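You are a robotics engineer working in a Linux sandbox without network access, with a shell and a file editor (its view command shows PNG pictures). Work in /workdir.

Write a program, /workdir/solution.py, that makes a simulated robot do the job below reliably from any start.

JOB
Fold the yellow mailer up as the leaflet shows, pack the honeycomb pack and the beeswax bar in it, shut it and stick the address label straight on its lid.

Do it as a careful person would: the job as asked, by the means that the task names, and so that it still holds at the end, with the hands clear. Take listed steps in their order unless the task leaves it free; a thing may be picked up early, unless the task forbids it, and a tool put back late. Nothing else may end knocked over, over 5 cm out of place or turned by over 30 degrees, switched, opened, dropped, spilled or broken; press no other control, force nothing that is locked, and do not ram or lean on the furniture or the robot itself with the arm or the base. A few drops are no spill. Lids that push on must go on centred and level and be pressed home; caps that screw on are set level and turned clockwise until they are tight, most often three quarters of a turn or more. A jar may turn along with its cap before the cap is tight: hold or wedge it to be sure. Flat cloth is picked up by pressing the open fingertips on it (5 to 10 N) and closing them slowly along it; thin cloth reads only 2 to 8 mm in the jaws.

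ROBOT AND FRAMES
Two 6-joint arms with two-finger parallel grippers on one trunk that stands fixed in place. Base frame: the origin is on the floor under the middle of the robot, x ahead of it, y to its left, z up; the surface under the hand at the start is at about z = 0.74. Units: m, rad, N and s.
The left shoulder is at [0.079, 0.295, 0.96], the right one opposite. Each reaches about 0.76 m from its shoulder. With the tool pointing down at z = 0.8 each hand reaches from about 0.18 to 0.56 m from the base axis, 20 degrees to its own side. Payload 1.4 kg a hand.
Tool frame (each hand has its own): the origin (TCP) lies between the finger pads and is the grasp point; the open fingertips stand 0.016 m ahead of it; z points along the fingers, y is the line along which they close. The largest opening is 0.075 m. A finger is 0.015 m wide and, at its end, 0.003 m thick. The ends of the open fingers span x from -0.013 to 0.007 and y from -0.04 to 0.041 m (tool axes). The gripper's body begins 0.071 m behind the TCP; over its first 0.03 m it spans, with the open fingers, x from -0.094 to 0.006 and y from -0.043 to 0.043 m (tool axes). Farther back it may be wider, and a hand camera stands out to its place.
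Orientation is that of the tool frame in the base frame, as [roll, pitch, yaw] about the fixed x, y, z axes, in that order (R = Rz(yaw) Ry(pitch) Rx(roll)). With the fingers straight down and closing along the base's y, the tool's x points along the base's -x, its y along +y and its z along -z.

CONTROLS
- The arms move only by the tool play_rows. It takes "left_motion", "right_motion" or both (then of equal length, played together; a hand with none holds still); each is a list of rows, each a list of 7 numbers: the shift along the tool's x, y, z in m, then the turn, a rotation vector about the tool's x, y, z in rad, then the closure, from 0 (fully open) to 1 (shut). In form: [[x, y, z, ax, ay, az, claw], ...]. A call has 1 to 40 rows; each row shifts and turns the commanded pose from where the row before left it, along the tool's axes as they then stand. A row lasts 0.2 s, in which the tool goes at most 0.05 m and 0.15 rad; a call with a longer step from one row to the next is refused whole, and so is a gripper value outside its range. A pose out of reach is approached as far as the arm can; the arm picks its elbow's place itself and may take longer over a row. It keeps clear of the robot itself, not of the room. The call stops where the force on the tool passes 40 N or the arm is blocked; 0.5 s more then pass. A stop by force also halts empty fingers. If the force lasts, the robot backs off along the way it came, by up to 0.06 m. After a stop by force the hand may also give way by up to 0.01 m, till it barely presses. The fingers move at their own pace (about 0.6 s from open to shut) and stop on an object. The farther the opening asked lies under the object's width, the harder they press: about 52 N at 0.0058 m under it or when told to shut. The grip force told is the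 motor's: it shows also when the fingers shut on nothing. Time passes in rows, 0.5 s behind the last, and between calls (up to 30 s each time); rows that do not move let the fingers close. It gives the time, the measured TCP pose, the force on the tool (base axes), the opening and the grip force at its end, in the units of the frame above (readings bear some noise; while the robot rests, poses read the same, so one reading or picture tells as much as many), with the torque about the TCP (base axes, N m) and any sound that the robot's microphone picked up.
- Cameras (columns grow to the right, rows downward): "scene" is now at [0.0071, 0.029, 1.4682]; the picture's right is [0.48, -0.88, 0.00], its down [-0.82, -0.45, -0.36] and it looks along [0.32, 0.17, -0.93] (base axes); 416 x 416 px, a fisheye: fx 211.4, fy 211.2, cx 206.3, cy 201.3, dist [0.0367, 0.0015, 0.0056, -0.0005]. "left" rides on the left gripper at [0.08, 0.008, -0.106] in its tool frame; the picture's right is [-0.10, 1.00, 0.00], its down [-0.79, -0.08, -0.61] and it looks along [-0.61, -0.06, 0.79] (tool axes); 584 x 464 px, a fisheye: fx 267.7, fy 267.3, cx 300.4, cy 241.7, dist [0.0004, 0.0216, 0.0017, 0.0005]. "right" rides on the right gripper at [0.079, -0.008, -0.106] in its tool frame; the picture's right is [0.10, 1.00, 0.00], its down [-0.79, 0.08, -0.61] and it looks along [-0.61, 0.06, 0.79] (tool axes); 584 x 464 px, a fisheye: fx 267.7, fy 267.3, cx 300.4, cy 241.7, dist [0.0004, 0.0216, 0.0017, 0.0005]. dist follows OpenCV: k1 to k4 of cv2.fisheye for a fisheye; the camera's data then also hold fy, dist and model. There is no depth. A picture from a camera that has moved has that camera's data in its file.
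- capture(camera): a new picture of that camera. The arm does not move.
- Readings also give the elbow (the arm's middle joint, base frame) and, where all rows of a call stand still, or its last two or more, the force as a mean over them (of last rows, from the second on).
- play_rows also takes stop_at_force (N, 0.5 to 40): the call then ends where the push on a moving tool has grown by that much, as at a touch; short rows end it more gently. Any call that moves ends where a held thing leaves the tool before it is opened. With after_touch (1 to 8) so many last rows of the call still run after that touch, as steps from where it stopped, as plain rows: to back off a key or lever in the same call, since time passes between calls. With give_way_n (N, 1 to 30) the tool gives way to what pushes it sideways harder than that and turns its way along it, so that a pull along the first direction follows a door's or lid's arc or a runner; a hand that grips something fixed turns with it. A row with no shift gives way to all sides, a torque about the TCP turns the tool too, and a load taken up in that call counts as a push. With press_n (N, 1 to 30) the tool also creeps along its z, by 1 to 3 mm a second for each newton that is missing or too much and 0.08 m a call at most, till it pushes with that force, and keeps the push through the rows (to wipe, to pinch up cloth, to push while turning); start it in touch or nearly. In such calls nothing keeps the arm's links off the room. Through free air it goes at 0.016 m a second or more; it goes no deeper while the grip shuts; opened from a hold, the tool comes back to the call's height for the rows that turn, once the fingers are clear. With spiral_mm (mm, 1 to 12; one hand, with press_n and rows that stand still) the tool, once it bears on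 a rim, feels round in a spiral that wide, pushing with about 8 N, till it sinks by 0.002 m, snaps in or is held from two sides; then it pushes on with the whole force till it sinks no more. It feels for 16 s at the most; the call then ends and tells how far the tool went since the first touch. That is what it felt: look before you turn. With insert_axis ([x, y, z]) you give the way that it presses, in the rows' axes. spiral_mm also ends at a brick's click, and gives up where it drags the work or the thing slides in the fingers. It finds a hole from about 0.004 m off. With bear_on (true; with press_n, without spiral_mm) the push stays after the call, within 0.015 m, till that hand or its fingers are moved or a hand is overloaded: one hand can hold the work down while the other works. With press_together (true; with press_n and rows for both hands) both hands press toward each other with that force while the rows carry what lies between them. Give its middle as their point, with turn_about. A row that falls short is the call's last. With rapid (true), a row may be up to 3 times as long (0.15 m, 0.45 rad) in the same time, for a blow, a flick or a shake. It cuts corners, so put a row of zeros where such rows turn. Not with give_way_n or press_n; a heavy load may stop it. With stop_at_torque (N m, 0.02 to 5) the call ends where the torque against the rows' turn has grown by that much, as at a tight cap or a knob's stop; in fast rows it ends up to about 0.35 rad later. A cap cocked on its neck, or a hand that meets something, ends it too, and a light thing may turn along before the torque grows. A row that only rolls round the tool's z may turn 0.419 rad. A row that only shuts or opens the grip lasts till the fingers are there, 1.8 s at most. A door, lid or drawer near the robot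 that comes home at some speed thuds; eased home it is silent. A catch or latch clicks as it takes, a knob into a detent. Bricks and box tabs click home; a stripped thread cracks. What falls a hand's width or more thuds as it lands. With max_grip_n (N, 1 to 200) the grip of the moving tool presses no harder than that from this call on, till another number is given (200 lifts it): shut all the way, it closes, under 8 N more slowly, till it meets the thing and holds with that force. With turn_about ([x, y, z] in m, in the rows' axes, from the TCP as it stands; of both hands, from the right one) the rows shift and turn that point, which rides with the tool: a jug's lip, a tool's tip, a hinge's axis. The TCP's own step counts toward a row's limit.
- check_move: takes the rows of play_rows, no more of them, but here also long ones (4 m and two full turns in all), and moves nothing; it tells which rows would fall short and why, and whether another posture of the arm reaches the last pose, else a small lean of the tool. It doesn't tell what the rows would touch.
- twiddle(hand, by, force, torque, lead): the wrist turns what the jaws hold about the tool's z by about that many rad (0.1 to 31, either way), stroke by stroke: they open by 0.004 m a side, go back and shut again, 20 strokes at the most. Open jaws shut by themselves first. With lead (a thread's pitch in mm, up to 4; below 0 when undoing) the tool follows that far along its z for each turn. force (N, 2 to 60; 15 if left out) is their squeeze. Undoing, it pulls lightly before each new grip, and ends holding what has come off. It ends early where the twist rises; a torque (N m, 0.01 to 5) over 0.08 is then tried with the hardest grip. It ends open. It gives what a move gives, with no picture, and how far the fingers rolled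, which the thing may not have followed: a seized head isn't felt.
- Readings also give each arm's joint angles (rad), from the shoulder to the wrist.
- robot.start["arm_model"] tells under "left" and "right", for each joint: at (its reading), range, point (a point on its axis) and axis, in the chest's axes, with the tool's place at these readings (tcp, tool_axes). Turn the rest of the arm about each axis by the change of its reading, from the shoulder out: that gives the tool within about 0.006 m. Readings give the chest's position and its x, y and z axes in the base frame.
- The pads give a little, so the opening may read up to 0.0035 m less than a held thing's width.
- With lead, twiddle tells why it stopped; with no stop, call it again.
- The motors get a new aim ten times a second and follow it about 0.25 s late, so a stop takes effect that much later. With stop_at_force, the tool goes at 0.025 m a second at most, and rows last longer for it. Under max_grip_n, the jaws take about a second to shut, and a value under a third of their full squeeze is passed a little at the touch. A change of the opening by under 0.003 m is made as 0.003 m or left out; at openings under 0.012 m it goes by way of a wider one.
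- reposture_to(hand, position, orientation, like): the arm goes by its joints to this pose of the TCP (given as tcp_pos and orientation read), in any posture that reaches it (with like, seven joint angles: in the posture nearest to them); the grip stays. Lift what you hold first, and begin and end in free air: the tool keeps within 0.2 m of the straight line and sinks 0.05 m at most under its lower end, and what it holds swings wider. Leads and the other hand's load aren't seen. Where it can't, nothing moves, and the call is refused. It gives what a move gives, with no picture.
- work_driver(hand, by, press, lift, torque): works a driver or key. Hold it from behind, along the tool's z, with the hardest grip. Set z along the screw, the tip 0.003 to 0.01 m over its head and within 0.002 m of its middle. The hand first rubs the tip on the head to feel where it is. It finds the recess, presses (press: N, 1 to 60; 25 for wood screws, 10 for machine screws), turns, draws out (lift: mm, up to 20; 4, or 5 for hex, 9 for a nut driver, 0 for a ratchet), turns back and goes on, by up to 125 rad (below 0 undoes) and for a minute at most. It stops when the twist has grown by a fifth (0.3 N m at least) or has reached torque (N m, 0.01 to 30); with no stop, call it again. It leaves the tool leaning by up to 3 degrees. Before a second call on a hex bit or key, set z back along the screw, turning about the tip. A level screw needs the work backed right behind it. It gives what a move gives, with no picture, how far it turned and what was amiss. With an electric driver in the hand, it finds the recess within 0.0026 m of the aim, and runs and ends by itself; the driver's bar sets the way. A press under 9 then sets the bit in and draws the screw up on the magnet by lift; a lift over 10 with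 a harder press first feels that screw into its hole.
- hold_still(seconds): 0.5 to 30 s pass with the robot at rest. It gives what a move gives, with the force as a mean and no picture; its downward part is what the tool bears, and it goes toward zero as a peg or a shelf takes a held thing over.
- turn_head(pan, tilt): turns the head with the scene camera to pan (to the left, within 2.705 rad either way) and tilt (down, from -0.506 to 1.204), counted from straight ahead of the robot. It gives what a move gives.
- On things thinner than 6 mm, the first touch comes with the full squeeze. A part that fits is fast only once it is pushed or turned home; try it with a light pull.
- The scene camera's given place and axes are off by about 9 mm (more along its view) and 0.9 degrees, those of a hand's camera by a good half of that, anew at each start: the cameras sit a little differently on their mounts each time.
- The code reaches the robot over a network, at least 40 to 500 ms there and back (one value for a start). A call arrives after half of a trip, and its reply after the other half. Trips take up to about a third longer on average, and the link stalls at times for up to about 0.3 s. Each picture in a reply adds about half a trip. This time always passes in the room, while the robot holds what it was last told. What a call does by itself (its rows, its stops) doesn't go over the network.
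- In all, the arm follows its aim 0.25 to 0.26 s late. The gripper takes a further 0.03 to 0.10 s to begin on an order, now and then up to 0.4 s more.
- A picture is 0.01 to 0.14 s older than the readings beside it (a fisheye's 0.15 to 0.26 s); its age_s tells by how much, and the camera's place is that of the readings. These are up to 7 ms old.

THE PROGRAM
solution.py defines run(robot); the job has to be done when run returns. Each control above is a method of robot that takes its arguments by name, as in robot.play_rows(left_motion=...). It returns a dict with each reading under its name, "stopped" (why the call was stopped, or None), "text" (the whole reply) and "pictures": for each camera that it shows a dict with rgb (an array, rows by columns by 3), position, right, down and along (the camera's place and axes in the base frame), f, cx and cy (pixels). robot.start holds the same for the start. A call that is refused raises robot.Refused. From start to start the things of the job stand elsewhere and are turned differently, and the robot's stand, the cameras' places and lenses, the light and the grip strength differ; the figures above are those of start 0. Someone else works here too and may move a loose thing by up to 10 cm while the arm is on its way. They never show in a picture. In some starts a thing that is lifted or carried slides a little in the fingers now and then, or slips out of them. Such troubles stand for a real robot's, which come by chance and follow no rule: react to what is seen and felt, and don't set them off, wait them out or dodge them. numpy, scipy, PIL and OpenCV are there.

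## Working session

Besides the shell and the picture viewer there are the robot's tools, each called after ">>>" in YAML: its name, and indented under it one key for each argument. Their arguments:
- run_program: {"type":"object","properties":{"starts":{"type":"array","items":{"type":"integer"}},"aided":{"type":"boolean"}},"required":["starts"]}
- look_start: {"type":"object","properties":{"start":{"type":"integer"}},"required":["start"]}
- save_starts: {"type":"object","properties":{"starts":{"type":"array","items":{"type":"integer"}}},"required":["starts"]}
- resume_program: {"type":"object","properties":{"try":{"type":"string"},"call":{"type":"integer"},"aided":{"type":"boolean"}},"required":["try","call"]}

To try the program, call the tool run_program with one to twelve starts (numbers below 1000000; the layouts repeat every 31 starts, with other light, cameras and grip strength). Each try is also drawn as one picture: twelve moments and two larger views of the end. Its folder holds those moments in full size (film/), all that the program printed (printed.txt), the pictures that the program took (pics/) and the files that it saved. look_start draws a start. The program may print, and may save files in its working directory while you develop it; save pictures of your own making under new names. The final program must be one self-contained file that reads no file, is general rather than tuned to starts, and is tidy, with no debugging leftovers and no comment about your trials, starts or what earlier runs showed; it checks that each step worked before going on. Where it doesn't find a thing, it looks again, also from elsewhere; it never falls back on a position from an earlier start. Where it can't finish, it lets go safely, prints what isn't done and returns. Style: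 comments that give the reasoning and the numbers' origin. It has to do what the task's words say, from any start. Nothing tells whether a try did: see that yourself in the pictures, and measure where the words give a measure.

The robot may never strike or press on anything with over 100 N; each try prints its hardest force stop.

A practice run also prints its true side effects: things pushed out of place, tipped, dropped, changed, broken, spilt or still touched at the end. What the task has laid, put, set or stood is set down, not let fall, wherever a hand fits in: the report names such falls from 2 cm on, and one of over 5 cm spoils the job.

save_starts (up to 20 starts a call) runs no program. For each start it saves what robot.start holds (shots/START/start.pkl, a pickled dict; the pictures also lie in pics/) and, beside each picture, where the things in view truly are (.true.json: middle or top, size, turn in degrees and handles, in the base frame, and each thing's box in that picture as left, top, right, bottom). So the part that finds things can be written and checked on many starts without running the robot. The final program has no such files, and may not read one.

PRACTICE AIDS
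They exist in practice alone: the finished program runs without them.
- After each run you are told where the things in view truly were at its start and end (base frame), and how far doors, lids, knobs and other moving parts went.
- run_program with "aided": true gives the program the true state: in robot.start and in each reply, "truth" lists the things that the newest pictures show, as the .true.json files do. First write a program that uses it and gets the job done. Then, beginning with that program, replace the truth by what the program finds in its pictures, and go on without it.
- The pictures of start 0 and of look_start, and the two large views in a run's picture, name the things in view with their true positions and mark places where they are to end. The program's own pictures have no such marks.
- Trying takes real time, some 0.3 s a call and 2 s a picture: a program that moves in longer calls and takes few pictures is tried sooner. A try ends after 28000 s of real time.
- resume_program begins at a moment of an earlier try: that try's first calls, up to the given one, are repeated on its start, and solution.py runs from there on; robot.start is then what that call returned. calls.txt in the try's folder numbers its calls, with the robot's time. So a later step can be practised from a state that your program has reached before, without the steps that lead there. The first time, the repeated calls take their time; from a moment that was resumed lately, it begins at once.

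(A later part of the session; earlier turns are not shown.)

```bash
cd /workdir; sed -n 400,770p dev/p_job.py; cat dev/p_run.py
```

```text
        self.rig.go("left", on_wall(goal).but(claw=1), step=0.012, turn=0.05, rest=1)
        self.box = self.box.at(goal.x, goal.y, goal.yaw)
        self.show("carried", "left")  # dev

    def right_wall(self):
        """The hand needs more room for this than for the flat work, so the box may first have to get away from the feeder."""
        self.carry(self.stations["roll"])
        self.bear_down("left")
        self.glance(self.eyes.view())
        if self.box.angles["right top"] == 0:
            self.crack_side("right", True)
            self.glance(self.eyes.view())
        self.roll("right")

    def centre(self):
        """Bring the box to where the goods go in and the lid is worked on."""
        if not near(self.box, self.stations["lid"], 0.025, 6):
            self.carry(self.stations["lid"])
            self.look()

    # ---- the goods

    def grips(self, thing, opening):
        """Ways to hold a thing across its width, by pitch and by the side the camera is on."""
        return {(pitch, way): Aim(thing.p(0, 0, 7), rz(thing.yaw) @ tool(Y, way * X, 0, pitch), claw(opening), TIP + [0.006, 0, 0])
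                for pitch in range(0, 41, 8) for way in (1, -1)}

    def nudge(self, name):
        """Draw a thing that no grip reaches toward the middle of the left arm's range, with a fingertip on its top."""
        thing, shoulder = self.things[name], self.arms["left"].point[0]
        top = thing.p(0, 0, thing.size[2])
        free = np.minimum(self.table.clearance([self.box] + [other for key, other in self.things.items() if key != name]), self.table.inside)
        end = min((top + rz(turn) @ X * far for turn in range(0, 360, 15) for far in (0.05, 0.08, 0.11)),
                  key=lambda p: abs(np.linalg.norm((p - shoulder)[:2]) - 0.37) + 0.1 * np.linalg.norm(p - top)
                  + 5 * max(0.05 - look_up(free, np.linspace(top, p, 8)[3:]).min(), 0))
        over, start, stop, off = self.room("left", but=[name]).best(self.pressing("left", [top + UP * 0.025, top, end, end + UP * 0.025]))
        self.travel("left", over)
        self.press("left", start, 5)
        push = 5 * (SLIDING * unit(end - top) - UP)
        self.rig.go("left", start.but(push=push), stop.but(push=push), stop.but(push=-UP * 5), stop, off, step=0.012)
        self.things[name] = thing.at(*end[:2], thing.yaw)
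        self.show("nudged", "left")  # dev

    def take(self, name, goal, over):
        """Grip a thing so that it can be put at the goal. Gives the aim for that, or None."""
        arm, thing = self.arms["left"], self.things[name]
        takes, puts = self.grips(thing, 75), self.grips(goal, thing.size[1] + 10)
        try:
            first, second = self.room("left", but=[name]).best(
                ((a, b) for a in takes for b in puts if a[0] == b[0]),
                lambda pair: [takes[pair[0]], puts[pair[1]], takes[pair[0]].but(UP * 0.045), puts[pair[1]].but(UP * over)], 0.3)
        except Upset:
            self.nudge(name)
            return None
        print("grip", first, second)  # dev
        # a last look from just above, since the thing may have been moved meanwhile
        self.travel("left", takes[first].but(UP * 0.045), rest=1)
        seen = self.spot(self.eyes.view("left"), name, 0.04)
        if seen is None or not near(seen, thing, 0.02, 15, 180):
            return None
        seen.yaw = thing.yaw + (seen.yaw - thing.yaw + 90) % 180 - 90
        take = self.grips(seen, 75)[first]
        self.rig.go("left", take.but(UP * 0.04), take, step=0.012, rest=1)
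        self.rig.go("left", take.but(claw=1), rest=5, max_grip_n=25)
        self.show("taken", "left")  # dev
        if abs(arm.width * 1000 - thing.size[1] + 2) > 5:
            self.rig.go("left", take, take, take, take.but(UP * 0.045), step=0.015, max_grip_n=200)
            return None
        del self.things[name]
        arm.load = (seen.points() - take.tip()) @ take.R + TIP
        return puts[second]

    def shift(self, name, goal, over):
        """Set a thing down at a goal, coming from a height over it."""
        arm = self.arms["left"]
        holds = lambda: arm.width * 1000 > goal.size[1] - 7
        for _ in range(6):
            put = self.take(name, goal, over)
            if put:
                self.rig.go("left", arm.aim.but(UP * 0.015), step=0.012)
                if holds():
                    self.travel("left", put.but(UP * over, claw=1))
                    self.show("over", "left")  # dev
                if holds():
                    self.rig.go("left", put.but(UP * 0.012, claw=1), step=0.015)
                    self.rig.go("left", put.but(claw=1), step=0.005, rest=1)
                    self.show("down", "left")  # dev
                arm.load = Arm.load
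                if holds():
                    self.things[name] = goal
                    self.rig.go("left", put, rest=2, max_grip_n=200)
                    self.rig.go("left", put.but(UP * max(over, 0.04)), step=0.015)
                    return
                self.rig.go("left", arm.aim.but(UP * 0.04), max_grip_n=200)
            self.find(name)
        raise Unfinished(f"the {name} could not be moved")

    def pack(self):
        """The goods lie side by side, lengthwise from front to back, clear of where the wings and the tuck flap come down."""
        for name, x in (("bar", 42), ("pack", -30)):
            self.attempt(self.centre)
            spot = self.box.p(x, 4, CARD)
            self.shift(name, Thing(*spot[:2], self.box.yaw + 90, self.things[name].size, spot[2]), 0.072)
        self.look()

    # ---- the lid

    def on_lid(self, side, x, y, z, opening):
        """The hand comes from its own side, with the blades' sloping edges about upright, astride the plane of the upright lid."""
        return Aim(self.box.p(SIGN[side] * x, y, z), self.box.R @ tool(Y, SIGN[side] * X, 0, 50), claw(opening), TIP - [0.006, 0, 0])

    def wing(self, side):
        """The front finger goes round the wing's crease; the other then lies behind the lid, and the jaws finish the fold."""
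        self.centre()
        box, s, holder = self.box, SIGN[side], OTHER[side]

        def aim(angle, force=0.0, reach=35):
            c, n = np.cos(np.radians(angle)), np.sin(np.radians(angle))
            y = 59 - reach * n - CARD / 2
            opening = min(55, 59 + CARD / 2 - y + (167 - angle) / 3.5)
            return self.on_lid(side, 87 + reach * c, y + opening / 2, 136, opening).but(push=box.R @ [-s * n, -c, 0] * force)

        def both(*path):
            # the hand that pinches the lid's top takes up the push and its moment
            grip = self.arms[holder].aim
            back = [grip.but(push=-aim.push, twist=cross(aim.push, aim.p - grip.p)) for aim in path]
            self.rig.move({side: path, holder: back}, step=0.008)
            self.show("wing", side)  # dev

        self.pinch(holder, self.on_lid(holder, 55, 59, 160, 40), 0.075)
        self.travel(side, aim(-16, 0, 75))
        self.rig.go(side, aim(-35, 0, 43), step=0.015)
        both(aim(-12, 1.5), *[aim(angle, 3) for angle in (8, 35, 65, 95, 120, 140)], aim(155, 2), aim(167, 0, 34))
        self.rig.wait(4)
        both(aim(150, 0, 31), aim(125, 0, 30), aim(100, 0, 30), aim(60, 0, 33), aim(30, 0, 60))
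        box.angles[side + " wing"] = 90
        self.let_go(holder, 0.075)

    def hold_rim(self):
        """The right hand bears on the middle of its wall, which loads both corners and so keeps the box from turning."""
        R = self.box.R @ tool(-X, -Y, 30, 10)
        rim = Aim(self.box.p(96, 5, 60), R, 1, corner(R))
        self.travel("right", rim.but(UP * 0.015))
        self.confirm()
        self.press("right", rim, 18)

    def tuck(self):
        """Fold the tuck flap as far as the wrist turns, so that a fingertip can later rest on it."""
        self.centre()
        box, grip = self.box, self.on_lid("left", 45, 59, 205, 40)
        turned = lambda angle: grip.but(claw=1).turned(box.p(0, 59, 174), rot(box.R @ X * np.radians(angle)))
        self.hold_rim()
        last = self.room("left", but=["tuck"]).best(range(86, 59, -2), lambda angle: [turned(angle)])
        self.pinch("left", grip, 0.04)
        self.rig.go("left", *[turned(angle) for angle in np.linspace(0, last, 10)], step=0.012)
        self.show(f"tuck {last}", "left")  # dev
        self.check_pinch("left")
        self.rig.wait(4)
        self.most["tuck"], box.angles["tuck"] = last + 3, sprung(last + 3)
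        self.rig.go("left", *[turned(angle) for angle in np.linspace(last, box.angles["tuck"], 5)], step=0.015)
        self.let_go("left", 0.04)

    def on_tuck(self, place, lid, tuck, off=0.0):
        """The front finger of the open hand on the tuck flap's outside, with the force that holds both creases there.
        place: where along the flap, and the hand's pitch."""
        box, (x, pitch) = self.box, place
        R, angles, moments, levers = box.R @ tool(Y, -X, 15, pitch), {"lid": lid, "tuck": tuck}, [], []
        p = box.on("tuck", (x, 231.7 + 39, -CARD / 2 - off), angles)[0]
        # a crease is a spring from its rest to the farthest that it has been folded, and yields there at about 1 N mm a mm
        for name, strength in (("lid", 0.175), ("tuck", 0.16)):
            most = max(self.most[name], angles[name], 13)
            moments.append(strength * max(angles[name] - sprung(most), 0) / (most - sprung(most)))
            levers.append(cross(box.R @ X, p - box.on(name, (x, PANELS[name][1][1], 0), angles)[0]))
        return Aim(p, R, claw(72), fingertip(R, box.R @ -Y, 72), np.linalg.lstsq(levers, moments, rcond=None)[0] * (off == 0))

    def on_top(self, place, lid, radius, opening, force=0.0, off=0.0, lean=3):
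        """The back finger on the lid's top."""
        p, axes = self.box.on("lid", (place[0], 117 + radius, -CARD / 2 - off), {"lid": lid})
        R = self.box.R @ tool(Y, -X, lean, place[1])
        return Aim(p, R, claw(opening), fingertip(R, self.box.R @ Y, opening), axes[:, 2] * force)

    def resting(self):
        return sprung(self.most["lid"]), sprung(self.most["tuck"])

    def lead(self, place, *stages):
        """The fingertip sticks to the flap by friction, so its place sets both creases, as long as neither is eased.
        The arm is soft, so after each stage the aims are shifted by what the hand has missed."""
        arm, bias = self.arms["left"], np.zeros(3)
        self.rig.go("left", self.on_tuck(place, *self.resting(), 12), rest=1)
        for stage in ([(*self.resting(), 1), *stages[0]], *stages[1:]):
            aims = [self.on_tuck(place, *angles) for angles in stage]
            self.rig.go("left", *[aim.but(bias) for aim in aims], step=0.008)
            self.show(f"lead {stage[-1]} {bias * 1000 @ self.box.R}", "left")  # dev
            self.most = {name: max(self.most[name], angle) for name, angle in zip(("lid", "tuck"), stage[-1])}
            missed = aims[-1].p - arm.where()
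            if missed @ self.box.R @ Y < -0.012:
                self.leave_tuck(place)
                raise Upset("the finger has slipped off the tuck flap")
            bias = np.clip(bias + 0.6 * missed, -0.02, 0.02) * [1, 1, 0]

    def leave_tuck(self, place):
        """Out to the front first and then up, in case the finger has got under the flap."""
        aim, z = self.on_tuck(place, 0, 0, 1), self.box.local(self.arms["left"].where())[2]
        self.rig.go("left", *[aim.but(p=self.box.p(place[0], *at)) for at in ((-92, max(z, 75)), (-92, 165), (-50, 195))], step=0.02, rest=1)
        self.box.angles.update(zip(("lid", "tuck"), self.resting()))

    def soften(self, place):
        """A finger would slip against new creases. So first the flap is folded farther, and then the lid, with the flap outside."""
        if self.most["tuck"] < 100:
            self.lead(place, [(6, 45, 0.1), (13, 50), (18, 62), (23, 78), (29, 92)], [(38, 106)])
            self.rig.wait(2)
            self.rig.go("left", *[self.on_tuck(place, *at) for at in ((27, 80, 2), (*self.resting(), 3), (*self.resting(), 14))], step=0.015)
        if self.most["lid"] < 80:
            lid, shut = self.resting()[0], lambda lid, force=0, off=0: self.on_top(place, lid, 88, 0, force, off + 3, 0)
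            behind = shut(lid, 0, 18)
            self.rig.go("left", behind.but(p=self.box.p(place[0], 45, 225)), rest=2)
            self.rig.go("left", behind.but(UP * 0.04), behind, shut(lid, 0, 4), *[shut(a, 2) for a in np.linspace(lid + 5, 78, 8)], step=0.012)
            self.show("soft", "left")  # dev
            self.rig.wait(6)
            # a fold that is held sets like a quick one that goes 9 degrees farther
            self.most["lid"] = 87
            self.rig.go("left", *[shut(a) for a in np.linspace(72, 45, 4)], shut(45, 0, 45), step=0.02)
            self.rig.go("left", self.on_tuck(place, *self.resting(), 30))

    def close(self):
        """The flap's end passes inside the front wall if it is folded by over 103 degrees when the lid is at 63; 118 leaves 14 mm."""
        if self.most["lid"] == 0:
            self.centre()
        box = self.box
        self.hold_rim()
        place = self.room("left", but=PANELS).best(itertools.product((15, 5, -5, -15, -25), (15, 25)),
                                                   lambda place: [self.on_tuck(place, *at) for at in ((*self.resting(), 14), (40, 110), (69, 119))])
        print("close", place)  # dev
        self.travel("left", self.on_tuck(place, *self.resting(), 14))
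        self.soften(place)
        lid = self.resting()[0]
        self.lead(place, *[[(max(a, lid + 3), b)] for a, b in ((48, 68), (50, 80), (51, 92), (52, 105), (53, 113), (55, 117), (60, 118), (65, 119), (69, 119))])
        # the flap springs against the wall's inside, and the other finger takes the lid over; friction then keeps it down
        self.rig.go("left", self.on_tuck(place, 68, 98, 3), self.on_top(place, 75, 57, 72, 2, 0, 10), self.on_top(place, 78, 60, 72, 3), step=0.008)
        self.show("down", "left")  # dev
        self.stow("right")
        self.rig.go("left", self.on_top(place, 90, 66, 72), self.on_top(place, 90, 66, 72, 10), step=0.005, rest=10)
        self.show("home", "left")  # dev
        self.rig.go("left", self.on_top(place, 90, 66, 72), self.on_top(place, 90, 66, 72, 0, 25), step=0.01)
        # seen from above, a lid that has sprung up hides in the box's outline; the hand's camera sees it from the side
        self.most["lid"] = 98
        self.leave_tuck(place)
        shut = box.at(box.x, box.y, box.yaw, lid=90, tuck=90)
        view = self.eyes.view("left")
        print("shut?", view.agreement(shut), view.agreement(box))  # dev
        if view.agreement(box) > view.agreement(shut):
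            raise Upset("the lid has sprung up again")
        self.box = shut

    # ---- the label

    def on_label(self, label, way, y, z, tilt, opening=0):
        """The hand at a label's free end, pointing along it and down by tilt, one finger over the other."""
        return Aim(label.p(0, y, z), rz(label.yaw) @ tool(Y, way * X, 90 - tilt), claw(opening))

    def address(self):
        """The label's place on the shut lid, as the leaflet shows it."""
        x, y, top = self.box.p(21, 0, 61)
        return Thing(x, y, self.box.yaw, THINGS["label"][0], top)

    def peel(self):
        """The label's end stands out over the feeder's bar: the lower finger goes under it and bends it up, and the hand
        draws it off upward. Gives the side that the camera is on."""
        arm, view = self.arms["right"], self.look()

        def path(label, way, tilt):
            # the open lower finger is to pass 9 mm clear of the label's end
            low = (16 * np.cos(np.radians(tilt)) - 7) / np.sin(np.radians(tilt))
            aims = [self.on_label(label, way, y, z, tilt, opening) for y, z, opening in
                    ((-24, low, 44), (-23, 8, 22), (-20, 14, 12), (-20, 14, 0), (-23, 28, 0), (-30, 50, 0), (-30, 90, 0))]
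            return [aims[0].but(-aims[0].R[:, 2] * 0.04)] + aims

        feeder, label = self.find("feeder", view), self.find("label", view)
        label.yaw += 180 * (rz(label.yaw)[:2, 1] @ [feeder.x - label.x, feeder.y - label.y] < 0)
        way, tilt = self.room("right", but=["label", "feeder"]).best(
            ((way, tilt) for tilt in (45, 50, 40, 55, 35, 60, 65) for way in (1, -1)),
            lambda how: path(label, *how)[::2] + path(label, *how)[-1:] + [self.on_label(self.address(), how[0], -25, 10, 40)])
        print("peel", way, tilt)  # dev
        self.travel("right", path(label, way, tilt)[0], rest=2)
        seen = self.spot(self.eyes.view("right"), "label", 0.04)
        if seen is None or not near(seen, label, 0.015, 10, 180):
            raise Upset("the label is not where it was")
        seen.yaw = label.yaw + (seen.yaw - label.yaw + 90) % 180 - 90
        aims = path(seen, way, tilt)
        self.rig.go("right", *aims[:2], step=0.012, rest=1)
        for aim in aims[2:4]:
            self.rig.go("right", aim, rest=1)
        # jaws that snap shut would wrench at the part that still sticks
        self.rig.go("right", aims[4], rest=5, max_grip_n=7)
        self.show("shut", "right")  # dev
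        self.rig.go("right", *aims[5:], step=0.006, rest=1)
        self.show("peeled", "right")  # dev
        del self.things["label"]
        arm.load = block(np.linspace(-25, 25, 6), (0,), np.linspace(20, 82, 7)) / 1000
        return way

    def lay(self, way):
        """The far end goes down first and sticks; the hand then lowers the rest, and the other hand pins it while the fingers leave."""
        arm, place, tilt = self.arms["right"], self.address(), 40
        # the label in the hand: its shift across, how far it stands out of the fingers, its turn and its droop
        held = np.array([0, 66, 0, 4.0])
        steep = lambda: held[1] * np.sin(np.radians(tilt + held[3])) * 0.97

        def grip(z, hover=0.0):
            # with the far end in its place and the fingers z over the lid; the label bends, which shortens it a little
            aim = self.on_label(place, way, 40 - np.sqrt(held[1] ** 2 - 1.15 * z * z), z + hover, tilt)
            normal = aim.R[:, 1] * np.sign(aim.R[2, 1])
            return aim.but(place.p(-held[0], 0, 0) - place.p(0, 0, 0), R=rot(normal * -np.radians(held[2])) @ aim.R)

        def sheet(x):
            tip, R = arm.pose()
            normal = R[:, 1] * np.sign(R[2, 1])
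            corners = block((-25, 25), (x[1] - 80, x[1]), (0, 0.2)) @ (rz(x[2]) @ rx(-x[3])).T + [x[0], 0, 0]
            return [tip + corners @ [cross(R[:, 2], normal), R[:, 2], normal] / 1000]

        self.travel("right", grip(steep(), 25))
        load, arm.load = arm.load, Arm.load
        turns = [self.box.R @ tool(rz(yaw) @ Y, rz(yaw) @ -X, 0, pitch) for pitch in (30, 40, 50) for yaw in (0, -15, -30)]
        dab = self.room("left", beside=[grip(8).but(claw=claw(14))], but=PANELS).best(
            (Aim(place.p(0, 24, 0), R, 1, TIP + [0.006, 0, 0]) for R in turns), lambda aim: [aim, aim.but(-aim.R[:, 2] * 0.05)])
        arm.load = load
        self.travel("left", dab.but(-dab.R[:, 2] * 0.11 + self.box.R @ Y * 0.02, claw=0), rest=1)
        self.confirm()
        view = self.eyes.view("left")
        change, _, found = view.fit(lambda x: sheet(held + x), [4, 5, 8, 8], "white", (25, 15, 8, 4, 2))
        held += change
        self.measured(view, sheet(held), held, found)  # dev
        arm.load = Arm.load
        if found < 0.3:
            raise Upset("the label is not in the hand")
        self.rig.go("right", grip(steep(), 15), grip(steep()), grip(25), grip(10), step=0.004, rest=1)
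        self.show("laid", "right")  # dev
        self.rig.go("left", dab.but(-dab.R[:, 2] * 0.02), rest=1)
        self.press("left", dab, 12)
        free = arm.aim.but(arm.aim.R[:, 1] * np.sign(arm.aim.R[2, 1]) * 0.006, claw=claw(12))
        self.rig.go("right", free, rest=2)
        self.rig.go("right", free.but(self.box.R @ -Y * 0.04), step=0.004)
        self.show("back", "right")  # dev
        self.stow("right")
        # from the part that sticks outward, so that no blister is left
        for y in (10, -3, -15, -26, -35, 35):
            slack, spot = self.arms["left"].aim.but(push=np.zeros(3)), dab.but(p=place.p(0, y, 0))
            self.rig.go("left", slack, slack.but(UP * 0.014), spot.but(UP * 0.012), step=0.012)
            self.press("left", spot, 10)

    def label(self):
        way = None
        for _ in range(4):
            try:
                if not len(self.arms["right"].load):
                    way = self.peel()
                self.lay(way)
            except Upset as upset:
                print("RETRY", upset)  # dev
                self.look()
                continue
            view = self.look()
            self.things["label"] = self.address()
            seen = self.spot(view, "label", 0.08)
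            if seen and near(seen, self.address(), 0.02, 6, 180):
                return
            raise Unfinished("the label does not lie straight in its place")
        raise Unfinished("the label could not be taken")


def run(robot):
    job = Job(robot)
    steps = job.steps()
    for k, (_, step) in enumerate(steps):
        try:
            step()
        except (Upset, Unfinished, robot.Refused) as trouble:
            print(f"Stopped: {trouble}. Not done: {'; '.join(name for name, _ in steps[k:])}.")
            job.stow()
            return
    print("The mailer is folded, packed, shut and labelled.")
```

```bash
cd /workdir; cat dev/p_see.py; cat dev/x_dev.py; cat dev/mk.py dev/sm.sh dev/lg.sh dev/e.py
```

```text
# A raster over the table, on which pictures and shapes are compared: rows run along x, columns along y.
CELL = 0.0025
CORNER = np.array([0.05, -0.85])
RASTER = np.stack(np.meshgrid(np.arange(400), np.arange(680), indexing="ij"), -1) * CELL + CORNER


def cells(xy):
    """Column and row of places on the table."""
    return ((xy - CORNER) / CELL)[..., ::-1]


def fill(shapes):
    """The cells inside some convex shapes, each given by points on the table."""
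    mask = np.zeros(RASTER.shape[:2], np.uint8)
    for shape in shapes:
        cv2.fillConvexPoly(mask, cv2.convexHull(np.int32(cells(shape[:, :2]) * 16)), 1, shift=4)
    return mask > 0


def distance(mask):
    return np.minimum(cv2.distanceTransform(np.uint8(~mask), cv2.DIST_L2, 5) * CELL, 9)


def grown(mask, by):
    return distance(mask) <= by


def warmth(rgb):
    return (rgb[..., 0] - rgb[..., 2]) / (rgb.sum(-1) + 30)


class View:
    """A picture and the true place of its camera. Things are found by their outlines against the blue table."""

    def __init__(self, picture, p, R):
        self.lens, self.p, self.R = picture, p, R
        rgb = cv2.GaussianBlur(picture["rgb"].astype(np.float32), (0, 0), 0.7)
        # The bluest pixels are the table's; giving it one colour takes the camera's cast and brightness out.
        # The warmth is then -0.13 for the table, -0.05 to 0 for grey and white, and 0.22 for yellow.
        warm = warmth(rgb)
        rgb *= [105, 130, 160] / np.median(rgb[warm < np.percentile(warm, 2) + 0.03], axis=0)
        self.warm, self.light = warm, light = warmth(rgb), rgb.mean(-1)
        table, yellow, white = (warm < -0.085) & (light < 190), warm > 0.1, (light > 190) & (warm < 0.05)
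        kinds = {"yellow": (yellow, table), "pale": (~table & (light > 105), table), "dark": (~table & ~yellow & (light < 125), table),
                 "white": (white, light < 175)}
        # 1 where a pixel has the colour of that kind of thing, -1 where it has that of its background
        self.signs = {kind: np.float32(inside) - outside for kind, (inside, outside) in kinds.items()}
        self.maps = {}

    def project(self, points):
        d = (points - self.p) @ self.R
        r = np.hypot(d[..., 0], d[..., 1]) + 1e-9
        angle = np.arctan2(r, d[..., 2])
        scale = angle * np.polyval([*self.lens["dist"][::-1], 1], angle ** 2) / r
        return d[..., :2] * scale[..., None] * [self.lens["f"], self.lens["fy"]] + [self.lens["cx"], self.lens["cy"]]

    def shadow(self, points):
        """Where the rays through some points meet the table."""
        d = points - self.p
        return self.p[:2] + d[..., :2] * (TABLE - self.p[2]) / np.minimum(d[..., 2:], -0.01)

    def pixels(self, image, uv):
        return cv2.remap(image, np.float32(uv), None, cv2.INTER_LINEAR)

    def map(self, kind):
        if kind not in self.maps:
            self.maps[kind] = self.pixels(self.signs[kind], self.project(np.dstack([RASTER, np.full(RASTER.shape[:2], TABLE)])))
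        return self.maps[kind]

    def covers(self, *things):
        """The cells of the raster that some things hide from this camera."""
        return fill(self.shadow(body) for thing in things for body in thing.bodies())

    def agreement(self, box):
        """The area of yellow less that of the table within the mailer's silhouette, in square cm."""
        return self.map("yellow")[self.covers(box)].sum() * CELL ** 2 * 1e4

    def misses(self, thing):
        """Whether over 4 square cm of the table show well inside a thing's silhouette. Hands in the way do not count."""
        return np.sum(self.map("yellow")[~grown(~self.covers(thing), 0.008)] < -0.5) * CELL ** 2 > 4e-4

    def match(self, thing, kind, reach, turns, known=()):
        """Slide and turn a thing's silhouette to where it is filled and has background all round: the thing there, and a score up to 1."""
        pad = int(reach / CELL)
        signs = np.pad(np.where(grown(self.covers(*known), 0.004), np.float32(-1), self.map(kind)) if known else self.map(kind), pad)
        best = (-1, thing)
        for turn in turns:
            inside = self.covers(thing.at(thing.x, thing.y, thing.yaw + turn))
            if not inside.any():
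                continue
            near = grown(inside, 0.012)
            col, row, width, height = cv2.boundingRect(np.uint8(near))
            template = (inside / inside.sum() - (near & ~inside) / (near & ~inside).sum())[row:row + height, col:col + width]
            scores = cv2.matchTemplate(signs[row:row + height + 2 * pad, col:col + width + 2 * pad], np.float32(template / 2), cv2.TM_CCORR)
            _, score, _, (dy, dx) = cv2.minMaxLoc(scores)
            if score > best[0]:
                best = (score, thing.at(thing.x + (dx - pad) * CELL, thing.y + (dy - pad) * CELL, thing.yaw + turn))
        return best[1], best[0]

    def outline(self, bodies):
        """Points on the silhouette of some convex bodies, as mixtures of their corners, and the outward normals in the picture."""
        corners = np.vstack(bodies)
        flat, uv = self.shadow(corners), self.project(corners)
        firsts = np.cumsum([0] + [len(body) for body in bodies])
        hulls = [a + cv2.convexHull(np.float32(flat[a:b] * 1000), returnPoints=False)[:, 0] for a, b in zip(firsts, firsts[1:])]
        tail, head = np.concatenate(hulls), np.concatenate([np.roll(hull, -1) for hull in hulls])
        side = (flat[head] - flat[tail]) @ [[0, -1], [1, 0]]
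        side /= np.linalg.norm(side, axis=1, keepdims=True) + 1e-12
        counts = np.minimum(np.linalg.norm(uv[head] - uv[tail], axis=1) // 3, 30).astype(int)
        edge = np.repeat(np.arange(len(tail)), counts)
        mix = np.zeros((len(edge), len(corners)))
        mix[range(len(edge)), head[edge]] = along = np.concatenate([(np.arange(n) + 0.5) / max(n, 1) for n in counts])
        mix[range(len(edge)), tail[edge]] = 1 - along
        points = mix @ corners
        # a point counts where no other body lies within three pixels of it
        beyond = self.shadow(points) + side[edge] * 3 * np.linalg.norm(points - self.p, axis=1, keepdims=True) / self.lens["f"]
        outside = beyond @ side.T > np.sum(flat[tail] * side, 1)
        free = np.logical_or.reduceat(outside, np.cumsum([0] + [len(hull) for hull in hulls[:-1]]), axis=1).all(1)
        at = self.project(points)
        normal = (self.project(points + 1e-3 * (corners[head] - corners[tail])[edge]) - at) @ [[0, 1], [-1, 0]]
        return mix[free], at[free], (normal / np.linalg.norm(normal, axis=1, keepdims=True))[free]

    def edges(self, at, normal, kind, radius):
        """Along each normal, how far off the step from the thing's colour to its background lies, and whether there is one."""
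        steps = np.arange(-radius - 3, radius + 3.1, 0.5)
        uv = at[:, None] + steps[:, None] * normal[:, None]
        # shade and shadows change the warmth little; only the white label is better told by its brightness
        value, sign = self.pixels(self.light if kind == "white" else self.warm, uv), self.pixels(self.signs[kind], uv)
        slope = (value[:, 4:-8] - value[:, 8:-4]) * (1 - 0.5 * np.abs(steps[6:-6]) / radius)
        slope *= (sign[:, 1:-11] > 0.5) & (sign[:, 11:-1] < -0.5)
        k = slope.argmax(1)
        window = value[np.arange(len(k))[:, None], k[:, None] + np.arange(13)]
        # the edge lies where a sharp step would hold the same amount of the thing's colour
        share = (window - window[:, -1:]) / np.maximum(window[:, :1] - window[:, -1:], 1e-6)
        return steps[k] + (np.clip(share, 0, 1).sum(1) - 0.5) / 2, slope.max(1) > 0

    def fit(self, make, spread, kind, radii):
        """Fit the bodies make(x) to the picture, with x expected about 0 within spread. Gives x, its information
        matrix, and the part of the outline that was found where the fit puts it."""
        spread = np.r_[spread, 0.5]
        x, H, found = np.zeros(len(spread)), np.eye(len(spread)), 0.0
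        for radius in radii:
            mix, at, normal = self.outline(make(x[:-1] * spread[:-1]))
            if len(at) == 0:
                break
            off, seen = self.edges(at, normal, kind, radius)
            # the last unknown is a bias in pixels, by which blur and shading move all edges outward
            J = [np.sum((self.project(mix @ np.vstack(make(((x + dx) * spread)[:-1]))) - at) * normal, 1) / 0.01 for dx in np.eye(len(x))[:-1] * 0.01]
            J = np.c_[np.transpose(J), np.full(len(at), spread[-1])][seen]
            off, step = off[seen] - x[-1] * spread[-1], np.zeros(len(x))
            for scale in np.geomspace(radius, max(radius / 6, 0.6), 6):
                weight = 1 / (1 + ((off - J @ step) / scale) ** 2) ** 2
                H = J.T @ (J * weight[:, None]) + np.eye(len(x))
                step = np.linalg.solve(H, J.T @ (off * weight) - x)
            x, found = x + step, np.sum(np.abs(off - J @ step) < 1.5) / len(at)
        return (x * spread)[:-1], np.linalg.inv((np.linalg.inv(H) * np.outer(spread, spread))[:-1, :-1]), found

    def refine(self, thing, kind, loose=None, radii=(5, 3, 2)):
        """The thing's place by its edges. loose: the creases that are fitted too, with the doubt about each in degrees."""
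        loose = loose or {}
        moved = lambda x: thing.at(thing.x + x[0], thing.y + x[1], thing.yaw + x[2], **{n: thing.angles[n] + d for n, d in zip(loose, x[3:])})
        x, _, found = self.fit(lambda x: moved(x).bodies(), [0.01, 0.01, 8, *loose.values()], kind, radii)
        return moved(x), found


class Eyes:
    """Takes pictures, and learns from the flat blank where the cameras and the hands truly are."""

    # The errors to expect. Of an arm: joint offsets, turn and shift of its foot, turn and shift of its camera.
    ARM = np.repeat([0.03, 0.02, 0.003, 0.008, 0.004], [6, 3, 3, 3, 3])
    HEAD = np.array([0.012, 0.012, 0.012, 0.006, 0.006, 0.009])
    # what that leaves unexplained in one picture: sag and play of the joints
    PLAY = np.repeat([0.002, 0.0007], 3)

    def __init__(self, rig):
        self.rig = rig
        self.head = np.zeros(6)
        self.blanks, self.sights = [], []

    def place(self, camera, picture, q, err):
        """The camera's true place and axes, for given errors."""
        p, R = np.array(picture["position"]), Rotation.from_matrix(np.c_[picture["right"], picture["down"], picture["along"]]).as_matrix()
        if camera == "scene":
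            return p + R @ err[3:], R @ rot(err[:3])
        arm = self.rig.arms[camera]
        (p0, R0), (p1, R1) = arm.chain(q)[:2], arm.true_chain(q, err)[:2]
        return p1 + R1 @ (R0.T @ (p - p0) + err[15:]), R1 @ rot(err[12:15]) @ R0.T @ R

    def view(self, camera="scene"):
        picture, arm = self.rig.robot.capture(camera=camera)["pictures"][camera], self.rig.arms.get(camera)
        q = arm.exact_q() if arm else None
        view = View(picture, *self.place(camera, picture, q, arm.err if arm else self.head))
        view.source = (camera, picture, q)
        return view

    def sight(self, view):
        """Note where a camera stands as told by the newest blank's outline. Tells whether the blank was seen well."""
        blank = self.blanks[-1]
        seen, _ = view.match(blank, "yellow", 0.04, range(-9, 10, 3))
        bodies = seen.bodies()
        # to turn and shift the camera is to move the blank the other way
        x, H, found = view.fit(lambda x: [(body - view.p - x[3:]) @ rot(x[:3]) + view.p for body in bodies],
                               np.repeat([0.04, 0.012], 3), "yellow", (20, 12, 7, 4, 2, 2))
        good = found > 0.3
        if good:
            weights = np.linalg.cholesky(np.linalg.inv(np.linalg.inv(H) * 4 + np.diag(self.PLAY ** 2))).T
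            self.sights.append((view.source, len(self.blanks) - 1, seen, view.p + x[3:], rot(x[:3]) @ view.R, weights))
        return good

    def calibrate(self):
        """The errors of both arms and the head's camera, and the blank's places, that explain all sights best."""
        spread = np.r_[self.ARM, self.ARM, self.HEAD, [0.03, 0.03, 3] * len(self.blanks)]
        start = np.r_[np.zeros(42), np.ravel([(b.x, b.y, b.yaw) for b in self.blanks])]

        def misfit(x):
            v = start + x * spread
            errors, out = dict(left=v[:18], right=v[18:36], scene=v[36:42]), [x]
            for (camera, picture, q), k, seen, p, R, weights in self.sights:
                blank = Box(*v[42 + 3 * k:45 + 3 * k])
                p1, R1 = self.place(camera, picture, q, errors[camera])
                out.append(weights @ np.r_[rotvec(seen.R @ blank.R.T @ R1 @ R.T), seen.p(*blank.local(p1)) - p])
            return np.concatenate(out)

        # the problem is nearly linear, so one Jacobian serves; reweighting keeps a bad sight from pulling
        x = (np.r_[self.rig.arms["left"].err, self.rig.arms["right"].err, self.head, start[42:]] - start) / spread
        off = misfit(x)
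        J = np.transpose([(misfit(x + dx) - off) / 0.01 for dx in np.eye(len(x)) * 0.01])
        for turn in range(8):
            weight = np.r_[np.ones(len(x)), np.repeat(1 / (1 + np.mean(off[len(x):].reshape(-1, 6) ** 2, 1) * (turn > 1) / 4), 6)]
            x = x - np.linalg.solve(J.T @ (J * weight[:, None]), J.T @ (off * weight))
            off = misfit(x)
        v = start + x * spread
        self.rig.arms["left"].err, self.rig.arms["right"].err, self.head = v[:18], v[18:36], v[36:42]
        self.blanks = [Box(*pose) for pose in v[42:].reshape(-1, 3)]
        self.res = off[len(v):].reshape(-1, 6)  # dev

import time, pickle, os, base64, io, zlib, traceback
np.set_printoptions(precision=1, suppress=True, linewidth=170)
_log=open('log.txt','w')
def print(*a):
    _log.write(' '.join(str(x) for x in a)+'\n'); _log.flush()
def pname(n):
    n=n[14:]
    return {'front wall':'front','back wall':'back','tuck flap':'tuck'}.get(n) or n.replace('lid wing','wing').replace('wall top','top').replace(' wall','')
def short(n): return n if ' ' not in n else n[0].upper()+''.join(w[0] for w in n.split()[1:])
class Dev:
    gauge=(0j,1+0j); things={}; first=0; true=None; shown={}; rec=[]; calls=0; job=None; extra=''
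def read_truth(reply):
    T=reply.get('truth')
    if not T: return
    if Dev.true is None: Dev.true=Box(0,0,0)
    T=[dict(t) for t in T]
    for t in T:
        for k in('centre','pivot'):
            if k in t: c=Dev.gauge[0]+Dev.gauge[1]*complex(*t[k][:2]); t[k]=[round(c.real,4),round(c.imag,4),t[k][2]]
        if 'yaw' in t: t['yaw']=round(t['yaw']+np.degrees(np.angle(Dev.gauge[1])),1)
    B=Dev.true; P=[];Q=[]
    for t in T:
        if t['name']=='yellow mailer': B.x,B.y=t['centre'][:2]; B.yaw=t['yaw']; B.tilt=t['tilt']; P.append((0,0)); Q.append(t['centre'][:2])
        elif 'now' in t: B.angles[pname(t['name'])]=t['now']
        else:
            for n in THINGS:
                if t['name'].endswith(n) and 'centre' in t:
                    o=Dev.things.get(n); Dev.things[n]=t
                    if o and n!='label' and Dev.job and n in Dev.job.things and np.linalg.norm(np.subtract(o['centre'],t['centre']))>0.004: print('  MOVED',n,o['centre'],o['yaw'],'->',t['centre'],t['yaw'],t['tilt'])
    fr=B.frames()
    for t in T:
        if 'now' in t:
            n=pname(t['name']); R,o=fr[n]; a=PANELS[n][1]
            if n in('front','back','lid','tuck') or n.split()[1] in('outer','top','inner'): P.append((R@[*a,0]+o)[:2]/1000); Q.append(t['pivot'][:2])
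    if len(P)>=4:
        P=np.array(P)@[1,1j];Q=np.array(Q)@[1,1j]; r=np.sum((Q-Q.mean())*np.conj(P-P.mean())); r/=abs(r); o=Q.mean()-r*P.mean()
        B.x,B.y,B.yaw=o.real,o.imag,np.degrees(np.angle(r))
def snap(job,q,w):
    b=Dev.true or job.box
    if b: Dev.rec.append(dict(q=q,w=w,box=(b.x,b.y,b.yaw,dict(b.angles)),tag=job.tag))
class Spy:
    def __init__(s,r): s.r=r; s.start=r.start; s.Refused=r.Refused
    def __getattr__(s,n):
        def f(**k):
            o=getattr(s.r,n)(**k); Dev.calls+=1; read_truth(o)
            for l in o['text'].split('\n'):
                if any(w in l for w in('sound','heard','click','thud','slip','left the')): print('  >>',l[:200])
            if Dev.job and n!='capture':
                for q,w in o.get('trace',[({h:np.array(o[h+'_joint angles'])[JOINTS] for h in HANDS},{h:o[h+'_grip_width'] for h in HANDS})]): snap(Dev.job,q,w)
            return o
        return f
def show(job,tag,*hands):
    B=Dev.true
    if B is None: return
    o=[f'{len(Dev.rec)-1} {tag}']; M=job.box
    for h in hands:
        a=job.arms[h]; o.append(f"{h[0]}:{M.local(a.where())} lag{M.R.T@(a.where()-a.aim.p)*1000} F{M.R.T@a.force}"+(f" w{a.width*1000:.1f} g{job.rig.reply[h+'_finger_force']:.0f}" if job.rig.reply[h+'_finger_force']>1 else ''))
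    d=M.local(B.p(0,0,0)); dy=(B.yaw-M.yaw+180)%360-180
    if np.hypot(*d[:2])>1.5 or abs(dy)>0.7: o.append(f'M({d[0]:.0f},{d[1]:.0f},{dy:.0f})')
    if getattr(B,'tilt',0): o.append(f'tilt{B.tilt}')
    for n,v in B.angles.items():
        if abs(v-Dev.shown.get(n,0))>=1.5: o.append(f'{short(n)}={v:.0f}'); Dev.shown[n]=v
    print(*o)
Job.show=show; Job.tag=''
def misses(rig,paths):
    for hand in paths:
        a=rig.arms[hand]
        if a.miss>0.002: print("out of reach",a.name,np.round(a.aim.p*1000),round(a.miss,4),np.degrees(a.q_goal))
        a.miss=0.0
Rig.misses=misses
def planned(job,view):
    print("stations",[(round(b.x,3),round(b.y,3)) for b in job.stations.values()])
    pickle.dump(dict(lens=view.lens,p=view.p,R=view.R,box=(job.box.x,job.box.y,job.box.yaw),things={n:(t.x,t.y,t.yaw,t.size,t.base) for n,t in job.things.items()}),open('plan.pkl','wb'))
Job.planned=planned
wrap=lambda a,m=360:(a+m/2)%m-m/2
def seen(job,view,box,found,gains):
    if len(gains)>1: print('  states',np.round(np.array(gains)-gains[0]+5))
    B=Dev.true
    if B is None: print('  look',round(box.x*1000),round(box.y*1000),round(box.yaw,1),f'found{found:.2f}'); return
    e=B.local(box.p(0,0,0)); m=job.box.local(B.p(0,0,0))
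    print(f'  look ({B.x*1000:.0f},{B.y*1000:.0f},{B.yaw:.0f}) err({e[0]:.1f},{e[1]:.1f},{wrap(box.yaw-B.yaw):.1f}) found{found:.2f} moved({m[0]:.0f},{m[1]:.0f},{wrap(B.yaw-job.box.yaw):.0f})',
          *[f'{short(n)}{box.angles[n]:.0f}/{B.angles[n]:.0f}' for n in PANELS if abs(box.angles[n]-B.angles[n])>8])
    Dev.views.append(dict(tag=job.tag,lens={k:v for k,v in view.lens.items()},p=view.p,R=view.R,true=(B.x,B.y,B.yaw,dict(B.angles)),belief=(job.box.x,job.box.y,job.box.yaw,dict(job.box.angles)),q={h:(a.q,a.width) for h,a in job.arms.items()}))
def spotted(job,view,name,thing,score,found):
    t=Dev.things.get(name)
    print(f'  spot {view.source[0]} {name} ({thing.x*1000:.0f},{thing.y*1000:.0f},{thing.yaw:.0f}) score{score:.2f} found{found:.2f}',
          f"err({(thing.x-t['centre'][0])*1000:.1f},{(thing.y-t['centre'][1])*1000:.1f},{wrap(thing.yaw-t['yaw'],180):.1f})" if t else '')
def measured(job,view,bodies,held,found):
    t=Dev.things.get('label')
    print('  held',held,f'found{found:.2f}',bodies[0].mean(0)*1000,t and (t['centre'],t['yaw'],t['tilt']))
Job.seen=seen;Job.spotted=spotted;Job.measured=measured;Dev.views=[]
_cal=Job.calibrate
def calibrate(job,count):
    _cal(job,count);B=Dev.true;print('  cal',len(job.eyes.sights),'res',np.sqrt(np.mean(job.eyes.res**2)).round(2),'worst',np.sqrt(np.mean(job.eyes.res**2,1)).max().round(2))
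    if B:
        r=np.exp(1j*np.radians(job.box.yaw-B.yaw));o=complex(job.box.x,job.box.y)-r*complex(B.x,B.y);print('  gauge',round((job.box.x-B.x)*1000,1),round((job.box.y-B.y)*1000,1),round(wrap(job.box.yaw-B.yaw),1))
        Dev.gauge=(o+r*Dev.gauge[0],r*Dev.gauge[1]);Dev.things={};job.rig.wait(0.5)
Job.calibrate=calibrate
class Saver(pickle.Pickler):
    def persistent_id(s,o):
        if isinstance(o,Spy): return 'robot'
        if isinstance(o,type) and globals().get(o.__name__) is o and o.__module__==Job.__module__: return o.__name__
        if isinstance(o,np.ndarray) and o.ndim==3 and o.dtype==np.uint8: return 'None'
        if isinstance(o,View): return 'None'
class Loader(pickle.Unpickler):
    def persistent_load(s,n): return s.robot if n=='robot' else globals().get(n)
def save_state(job,name):
    f=io.BytesIO(); Saver(f).dump(dict(gauge=Dev.gauge,true=Dev.true,things=Dev.things,shown=Dev.shown,job=job))
    pickle.dump(dict(calls=Dev.calls,data=zlib.compress(f.getvalue())),open(f'state_{name}.pkl','wb'))
EXPECT=dict(rbe=['right back ear'],lbe=['left back ear'],lfe=['left front ear'],rfe=['right front ear'],front=['front'],lr=['left inner'],rr=['right inner'],rw=['right wing'],lw=['left wing'])
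def run(robot):
    global RUN
    t0=time.time(); robot=Spy(robot)
    if STATE and robot.start['time']>0:
        RUN,st=STATE[min(STATE,key=lambda t:abs(t-robot.start['time']))]; st=pickle.loads(base64.b64decode(st)); L=Loader(io.BytesIO(zlib.decompress(st['data']))); L.robot=robot; d=L.load()
        Dev.gauge=d.get('gauge',Dev.gauge); Dev.first=Dev.calls=st['calls']; Dev.true,Dev.things,Dev.shown,job=d['true'],d['things'],d['shown'],d['job']
    else: job=Job(robot)
    Dev.job=job
    try:
        for name,(_,f) in zip(NAMES,job.steps()):
            if name not in RUN: continue
            save_state(job,name); job.tag=name; print('==',name,job.rig.reply['time'],Dev.calls,round(time.time()-t0)); f(); job.show('done')
            if Dev.true and name in EXPECT:
                bad=[(k,Dev.true.angles[k]) for k in EXPECT[name] if Dev.true.angles[k]<70]
                if bad: print('FAILED',bad); break
        else: print('== DONE',job.rig.reply['time'],Dev.calls,round(time.time()-t0))
        save_state(job,'end')
    except Exception as e:
        print('FAILED',repr(e)); print(traceback.format_exc()[-900:] if not isinstance(e,(Unfinished,Upset)) else '')
    finally:
        pickle.dump(dict(rec=Dev.rec,err={h:a.err for h,a in job.arms.items()}),open('rec.pkl','wb')); pickle.dump(Dev.views,open('views.pkl','wb'))
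NAMES='find bring rbe front lfe lbe rfe lr rr pack rw lw tuck close label'.split()
"""mk.py FROM TO [RUN:START:FROM:TO ...] : dev solution; fresh starts run stages FROM..TO, resumed tries run their own"""
import sys,re,glob,base64,pickle,os
os.chdir('/workdir/dev')
src=''.join(open(f).read() for f in('p_core.py','p_box.py','p_see.py','p_plan.py','p_work.py','p_job.py','x_dev.py'))
names=re.search(r"NAMES='(.*?)'",src)[1].split()
span=lambda a,b:names[names.index(a):names.index(b)+1]
S={}
for arg in sys.argv[3:]:
    r,s,a,b=arg.split(':');d=f'/workdir/runs/{int(r):03d}_start{s}';raw=open(f'{d}/state_{a}.pkl','rb').read()
    t=float(re.search(rf'^== {a} (\S+)',open(d+'/log.txt').read(),re.M)[1]);S[t]=(span(a,b),base64.b64encode(raw).decode())
    print('resume',os.path.basename(d),'call',pickle.loads(raw)['calls'],'time',t)
open('../solution.py','w').write(src+f'\nRUN={span(*sys.argv[1:3])}\nSTATE={S!r}\n')
# sm.sh RUN : anomalies of all starts of a run, by stage
for d in /workdir/runs/$(printf %03d $1)_start*; do echo "--- ${d##*start}: $(awk '/^== /{s=$2; if(s=="DONE")print "DONE",$3; next} /RETRY|FAILED|tight|stopped|MOVED|nudged|out of reach|>> /{ if($0 !~ /heard: click(, click)*$/) print s":"$0}' $d/log.txt | sed -E 's/np.float64//g; s/ +/ /g; s/stopped: stopped in row [0-9]+//; s/\(the readings.*//; s/approached as far as the arm can//' | cut -c1-${W:-120} | uniq | tr '\n' ';')"; done
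# compact log of a run: lg.sh RUN:START [from-stage [to-stage]] 
d=$(ls -d /workdir/runs/$(printf %03d ${1%%:*})_start${1##*:})
awk -v a="${2:-find}" -v b="${3:-zzz}" '/^== /{if(p&&s==b)exit; s=$2; if(s==a)p=1} p' $d/log.txt | grep -v "${X:-^pitch\|^hold\| let \|located$}" | sed -E 's/([0-9])\.[0-9]? /\1 /g; s/([0-9])\.[0-9]?\]/\1]/g; s/\[ +/[/g; s/ +/ /g; s/ \]/]/g; s/ w0 g3[0-9]//g; s/np.float64//g' | cut -c1-${W:-190}
def stages(job):
    def init():
        for h in HANDS: job.rig.anchor(h)
        job.rig.robot.turn_head(pan=0,tilt=1.2)
    def L(f,*a): return lambda:(job.look(),f(*a))
    def survey(): job.survey(); job.make_room()
    def shift():
        b=job.stations[1];job.pinch_wall('left'); job.let_go('right'); job.park('right'); job.carry('left',b.x,b.y,b.yaw); job.bear_down('left')
    def go():
        b=job.stations[2];job.carry('left',b.x,b.y,b.yaw);job.let_go('left');job.park()
    def peel(): job.way=job.peel()
    return [('init',init),('cal',lambda:job.calibrate(8)),('survey',survey),('bring',job.bring),('cal2',lambda:job.calibrate(6)),
      ('rbe',L(job.back_ear,'right')),('cf',L(job.crack_front)),('front',L(job.front)),('lfe',L(job.front_ear,'left')),('lbe',L(job.back_ear,'left')),
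      ('lc',L(job.crack_side,'left')),('swap',L(job.park,'right')),('rfe',L(job.front_ear,'right')),('rc',L(job.crack_side,'right')),
      ('raise',L(job.raise_back)),('lr',L(job.roll,'left')),('shift',L(shift)),('rr',L(job.roll,'right')),('go',L(go)),('pack',L(job.pack)),
      ('rw',L(job.wing,'right')),('lw',L(job.wing,'left')),('tuck',L(job.tuck)),('close',L(job.close)),('label',L(peel)),('lay',lambda:job.lay(job.way)),('look',job.look)]
```

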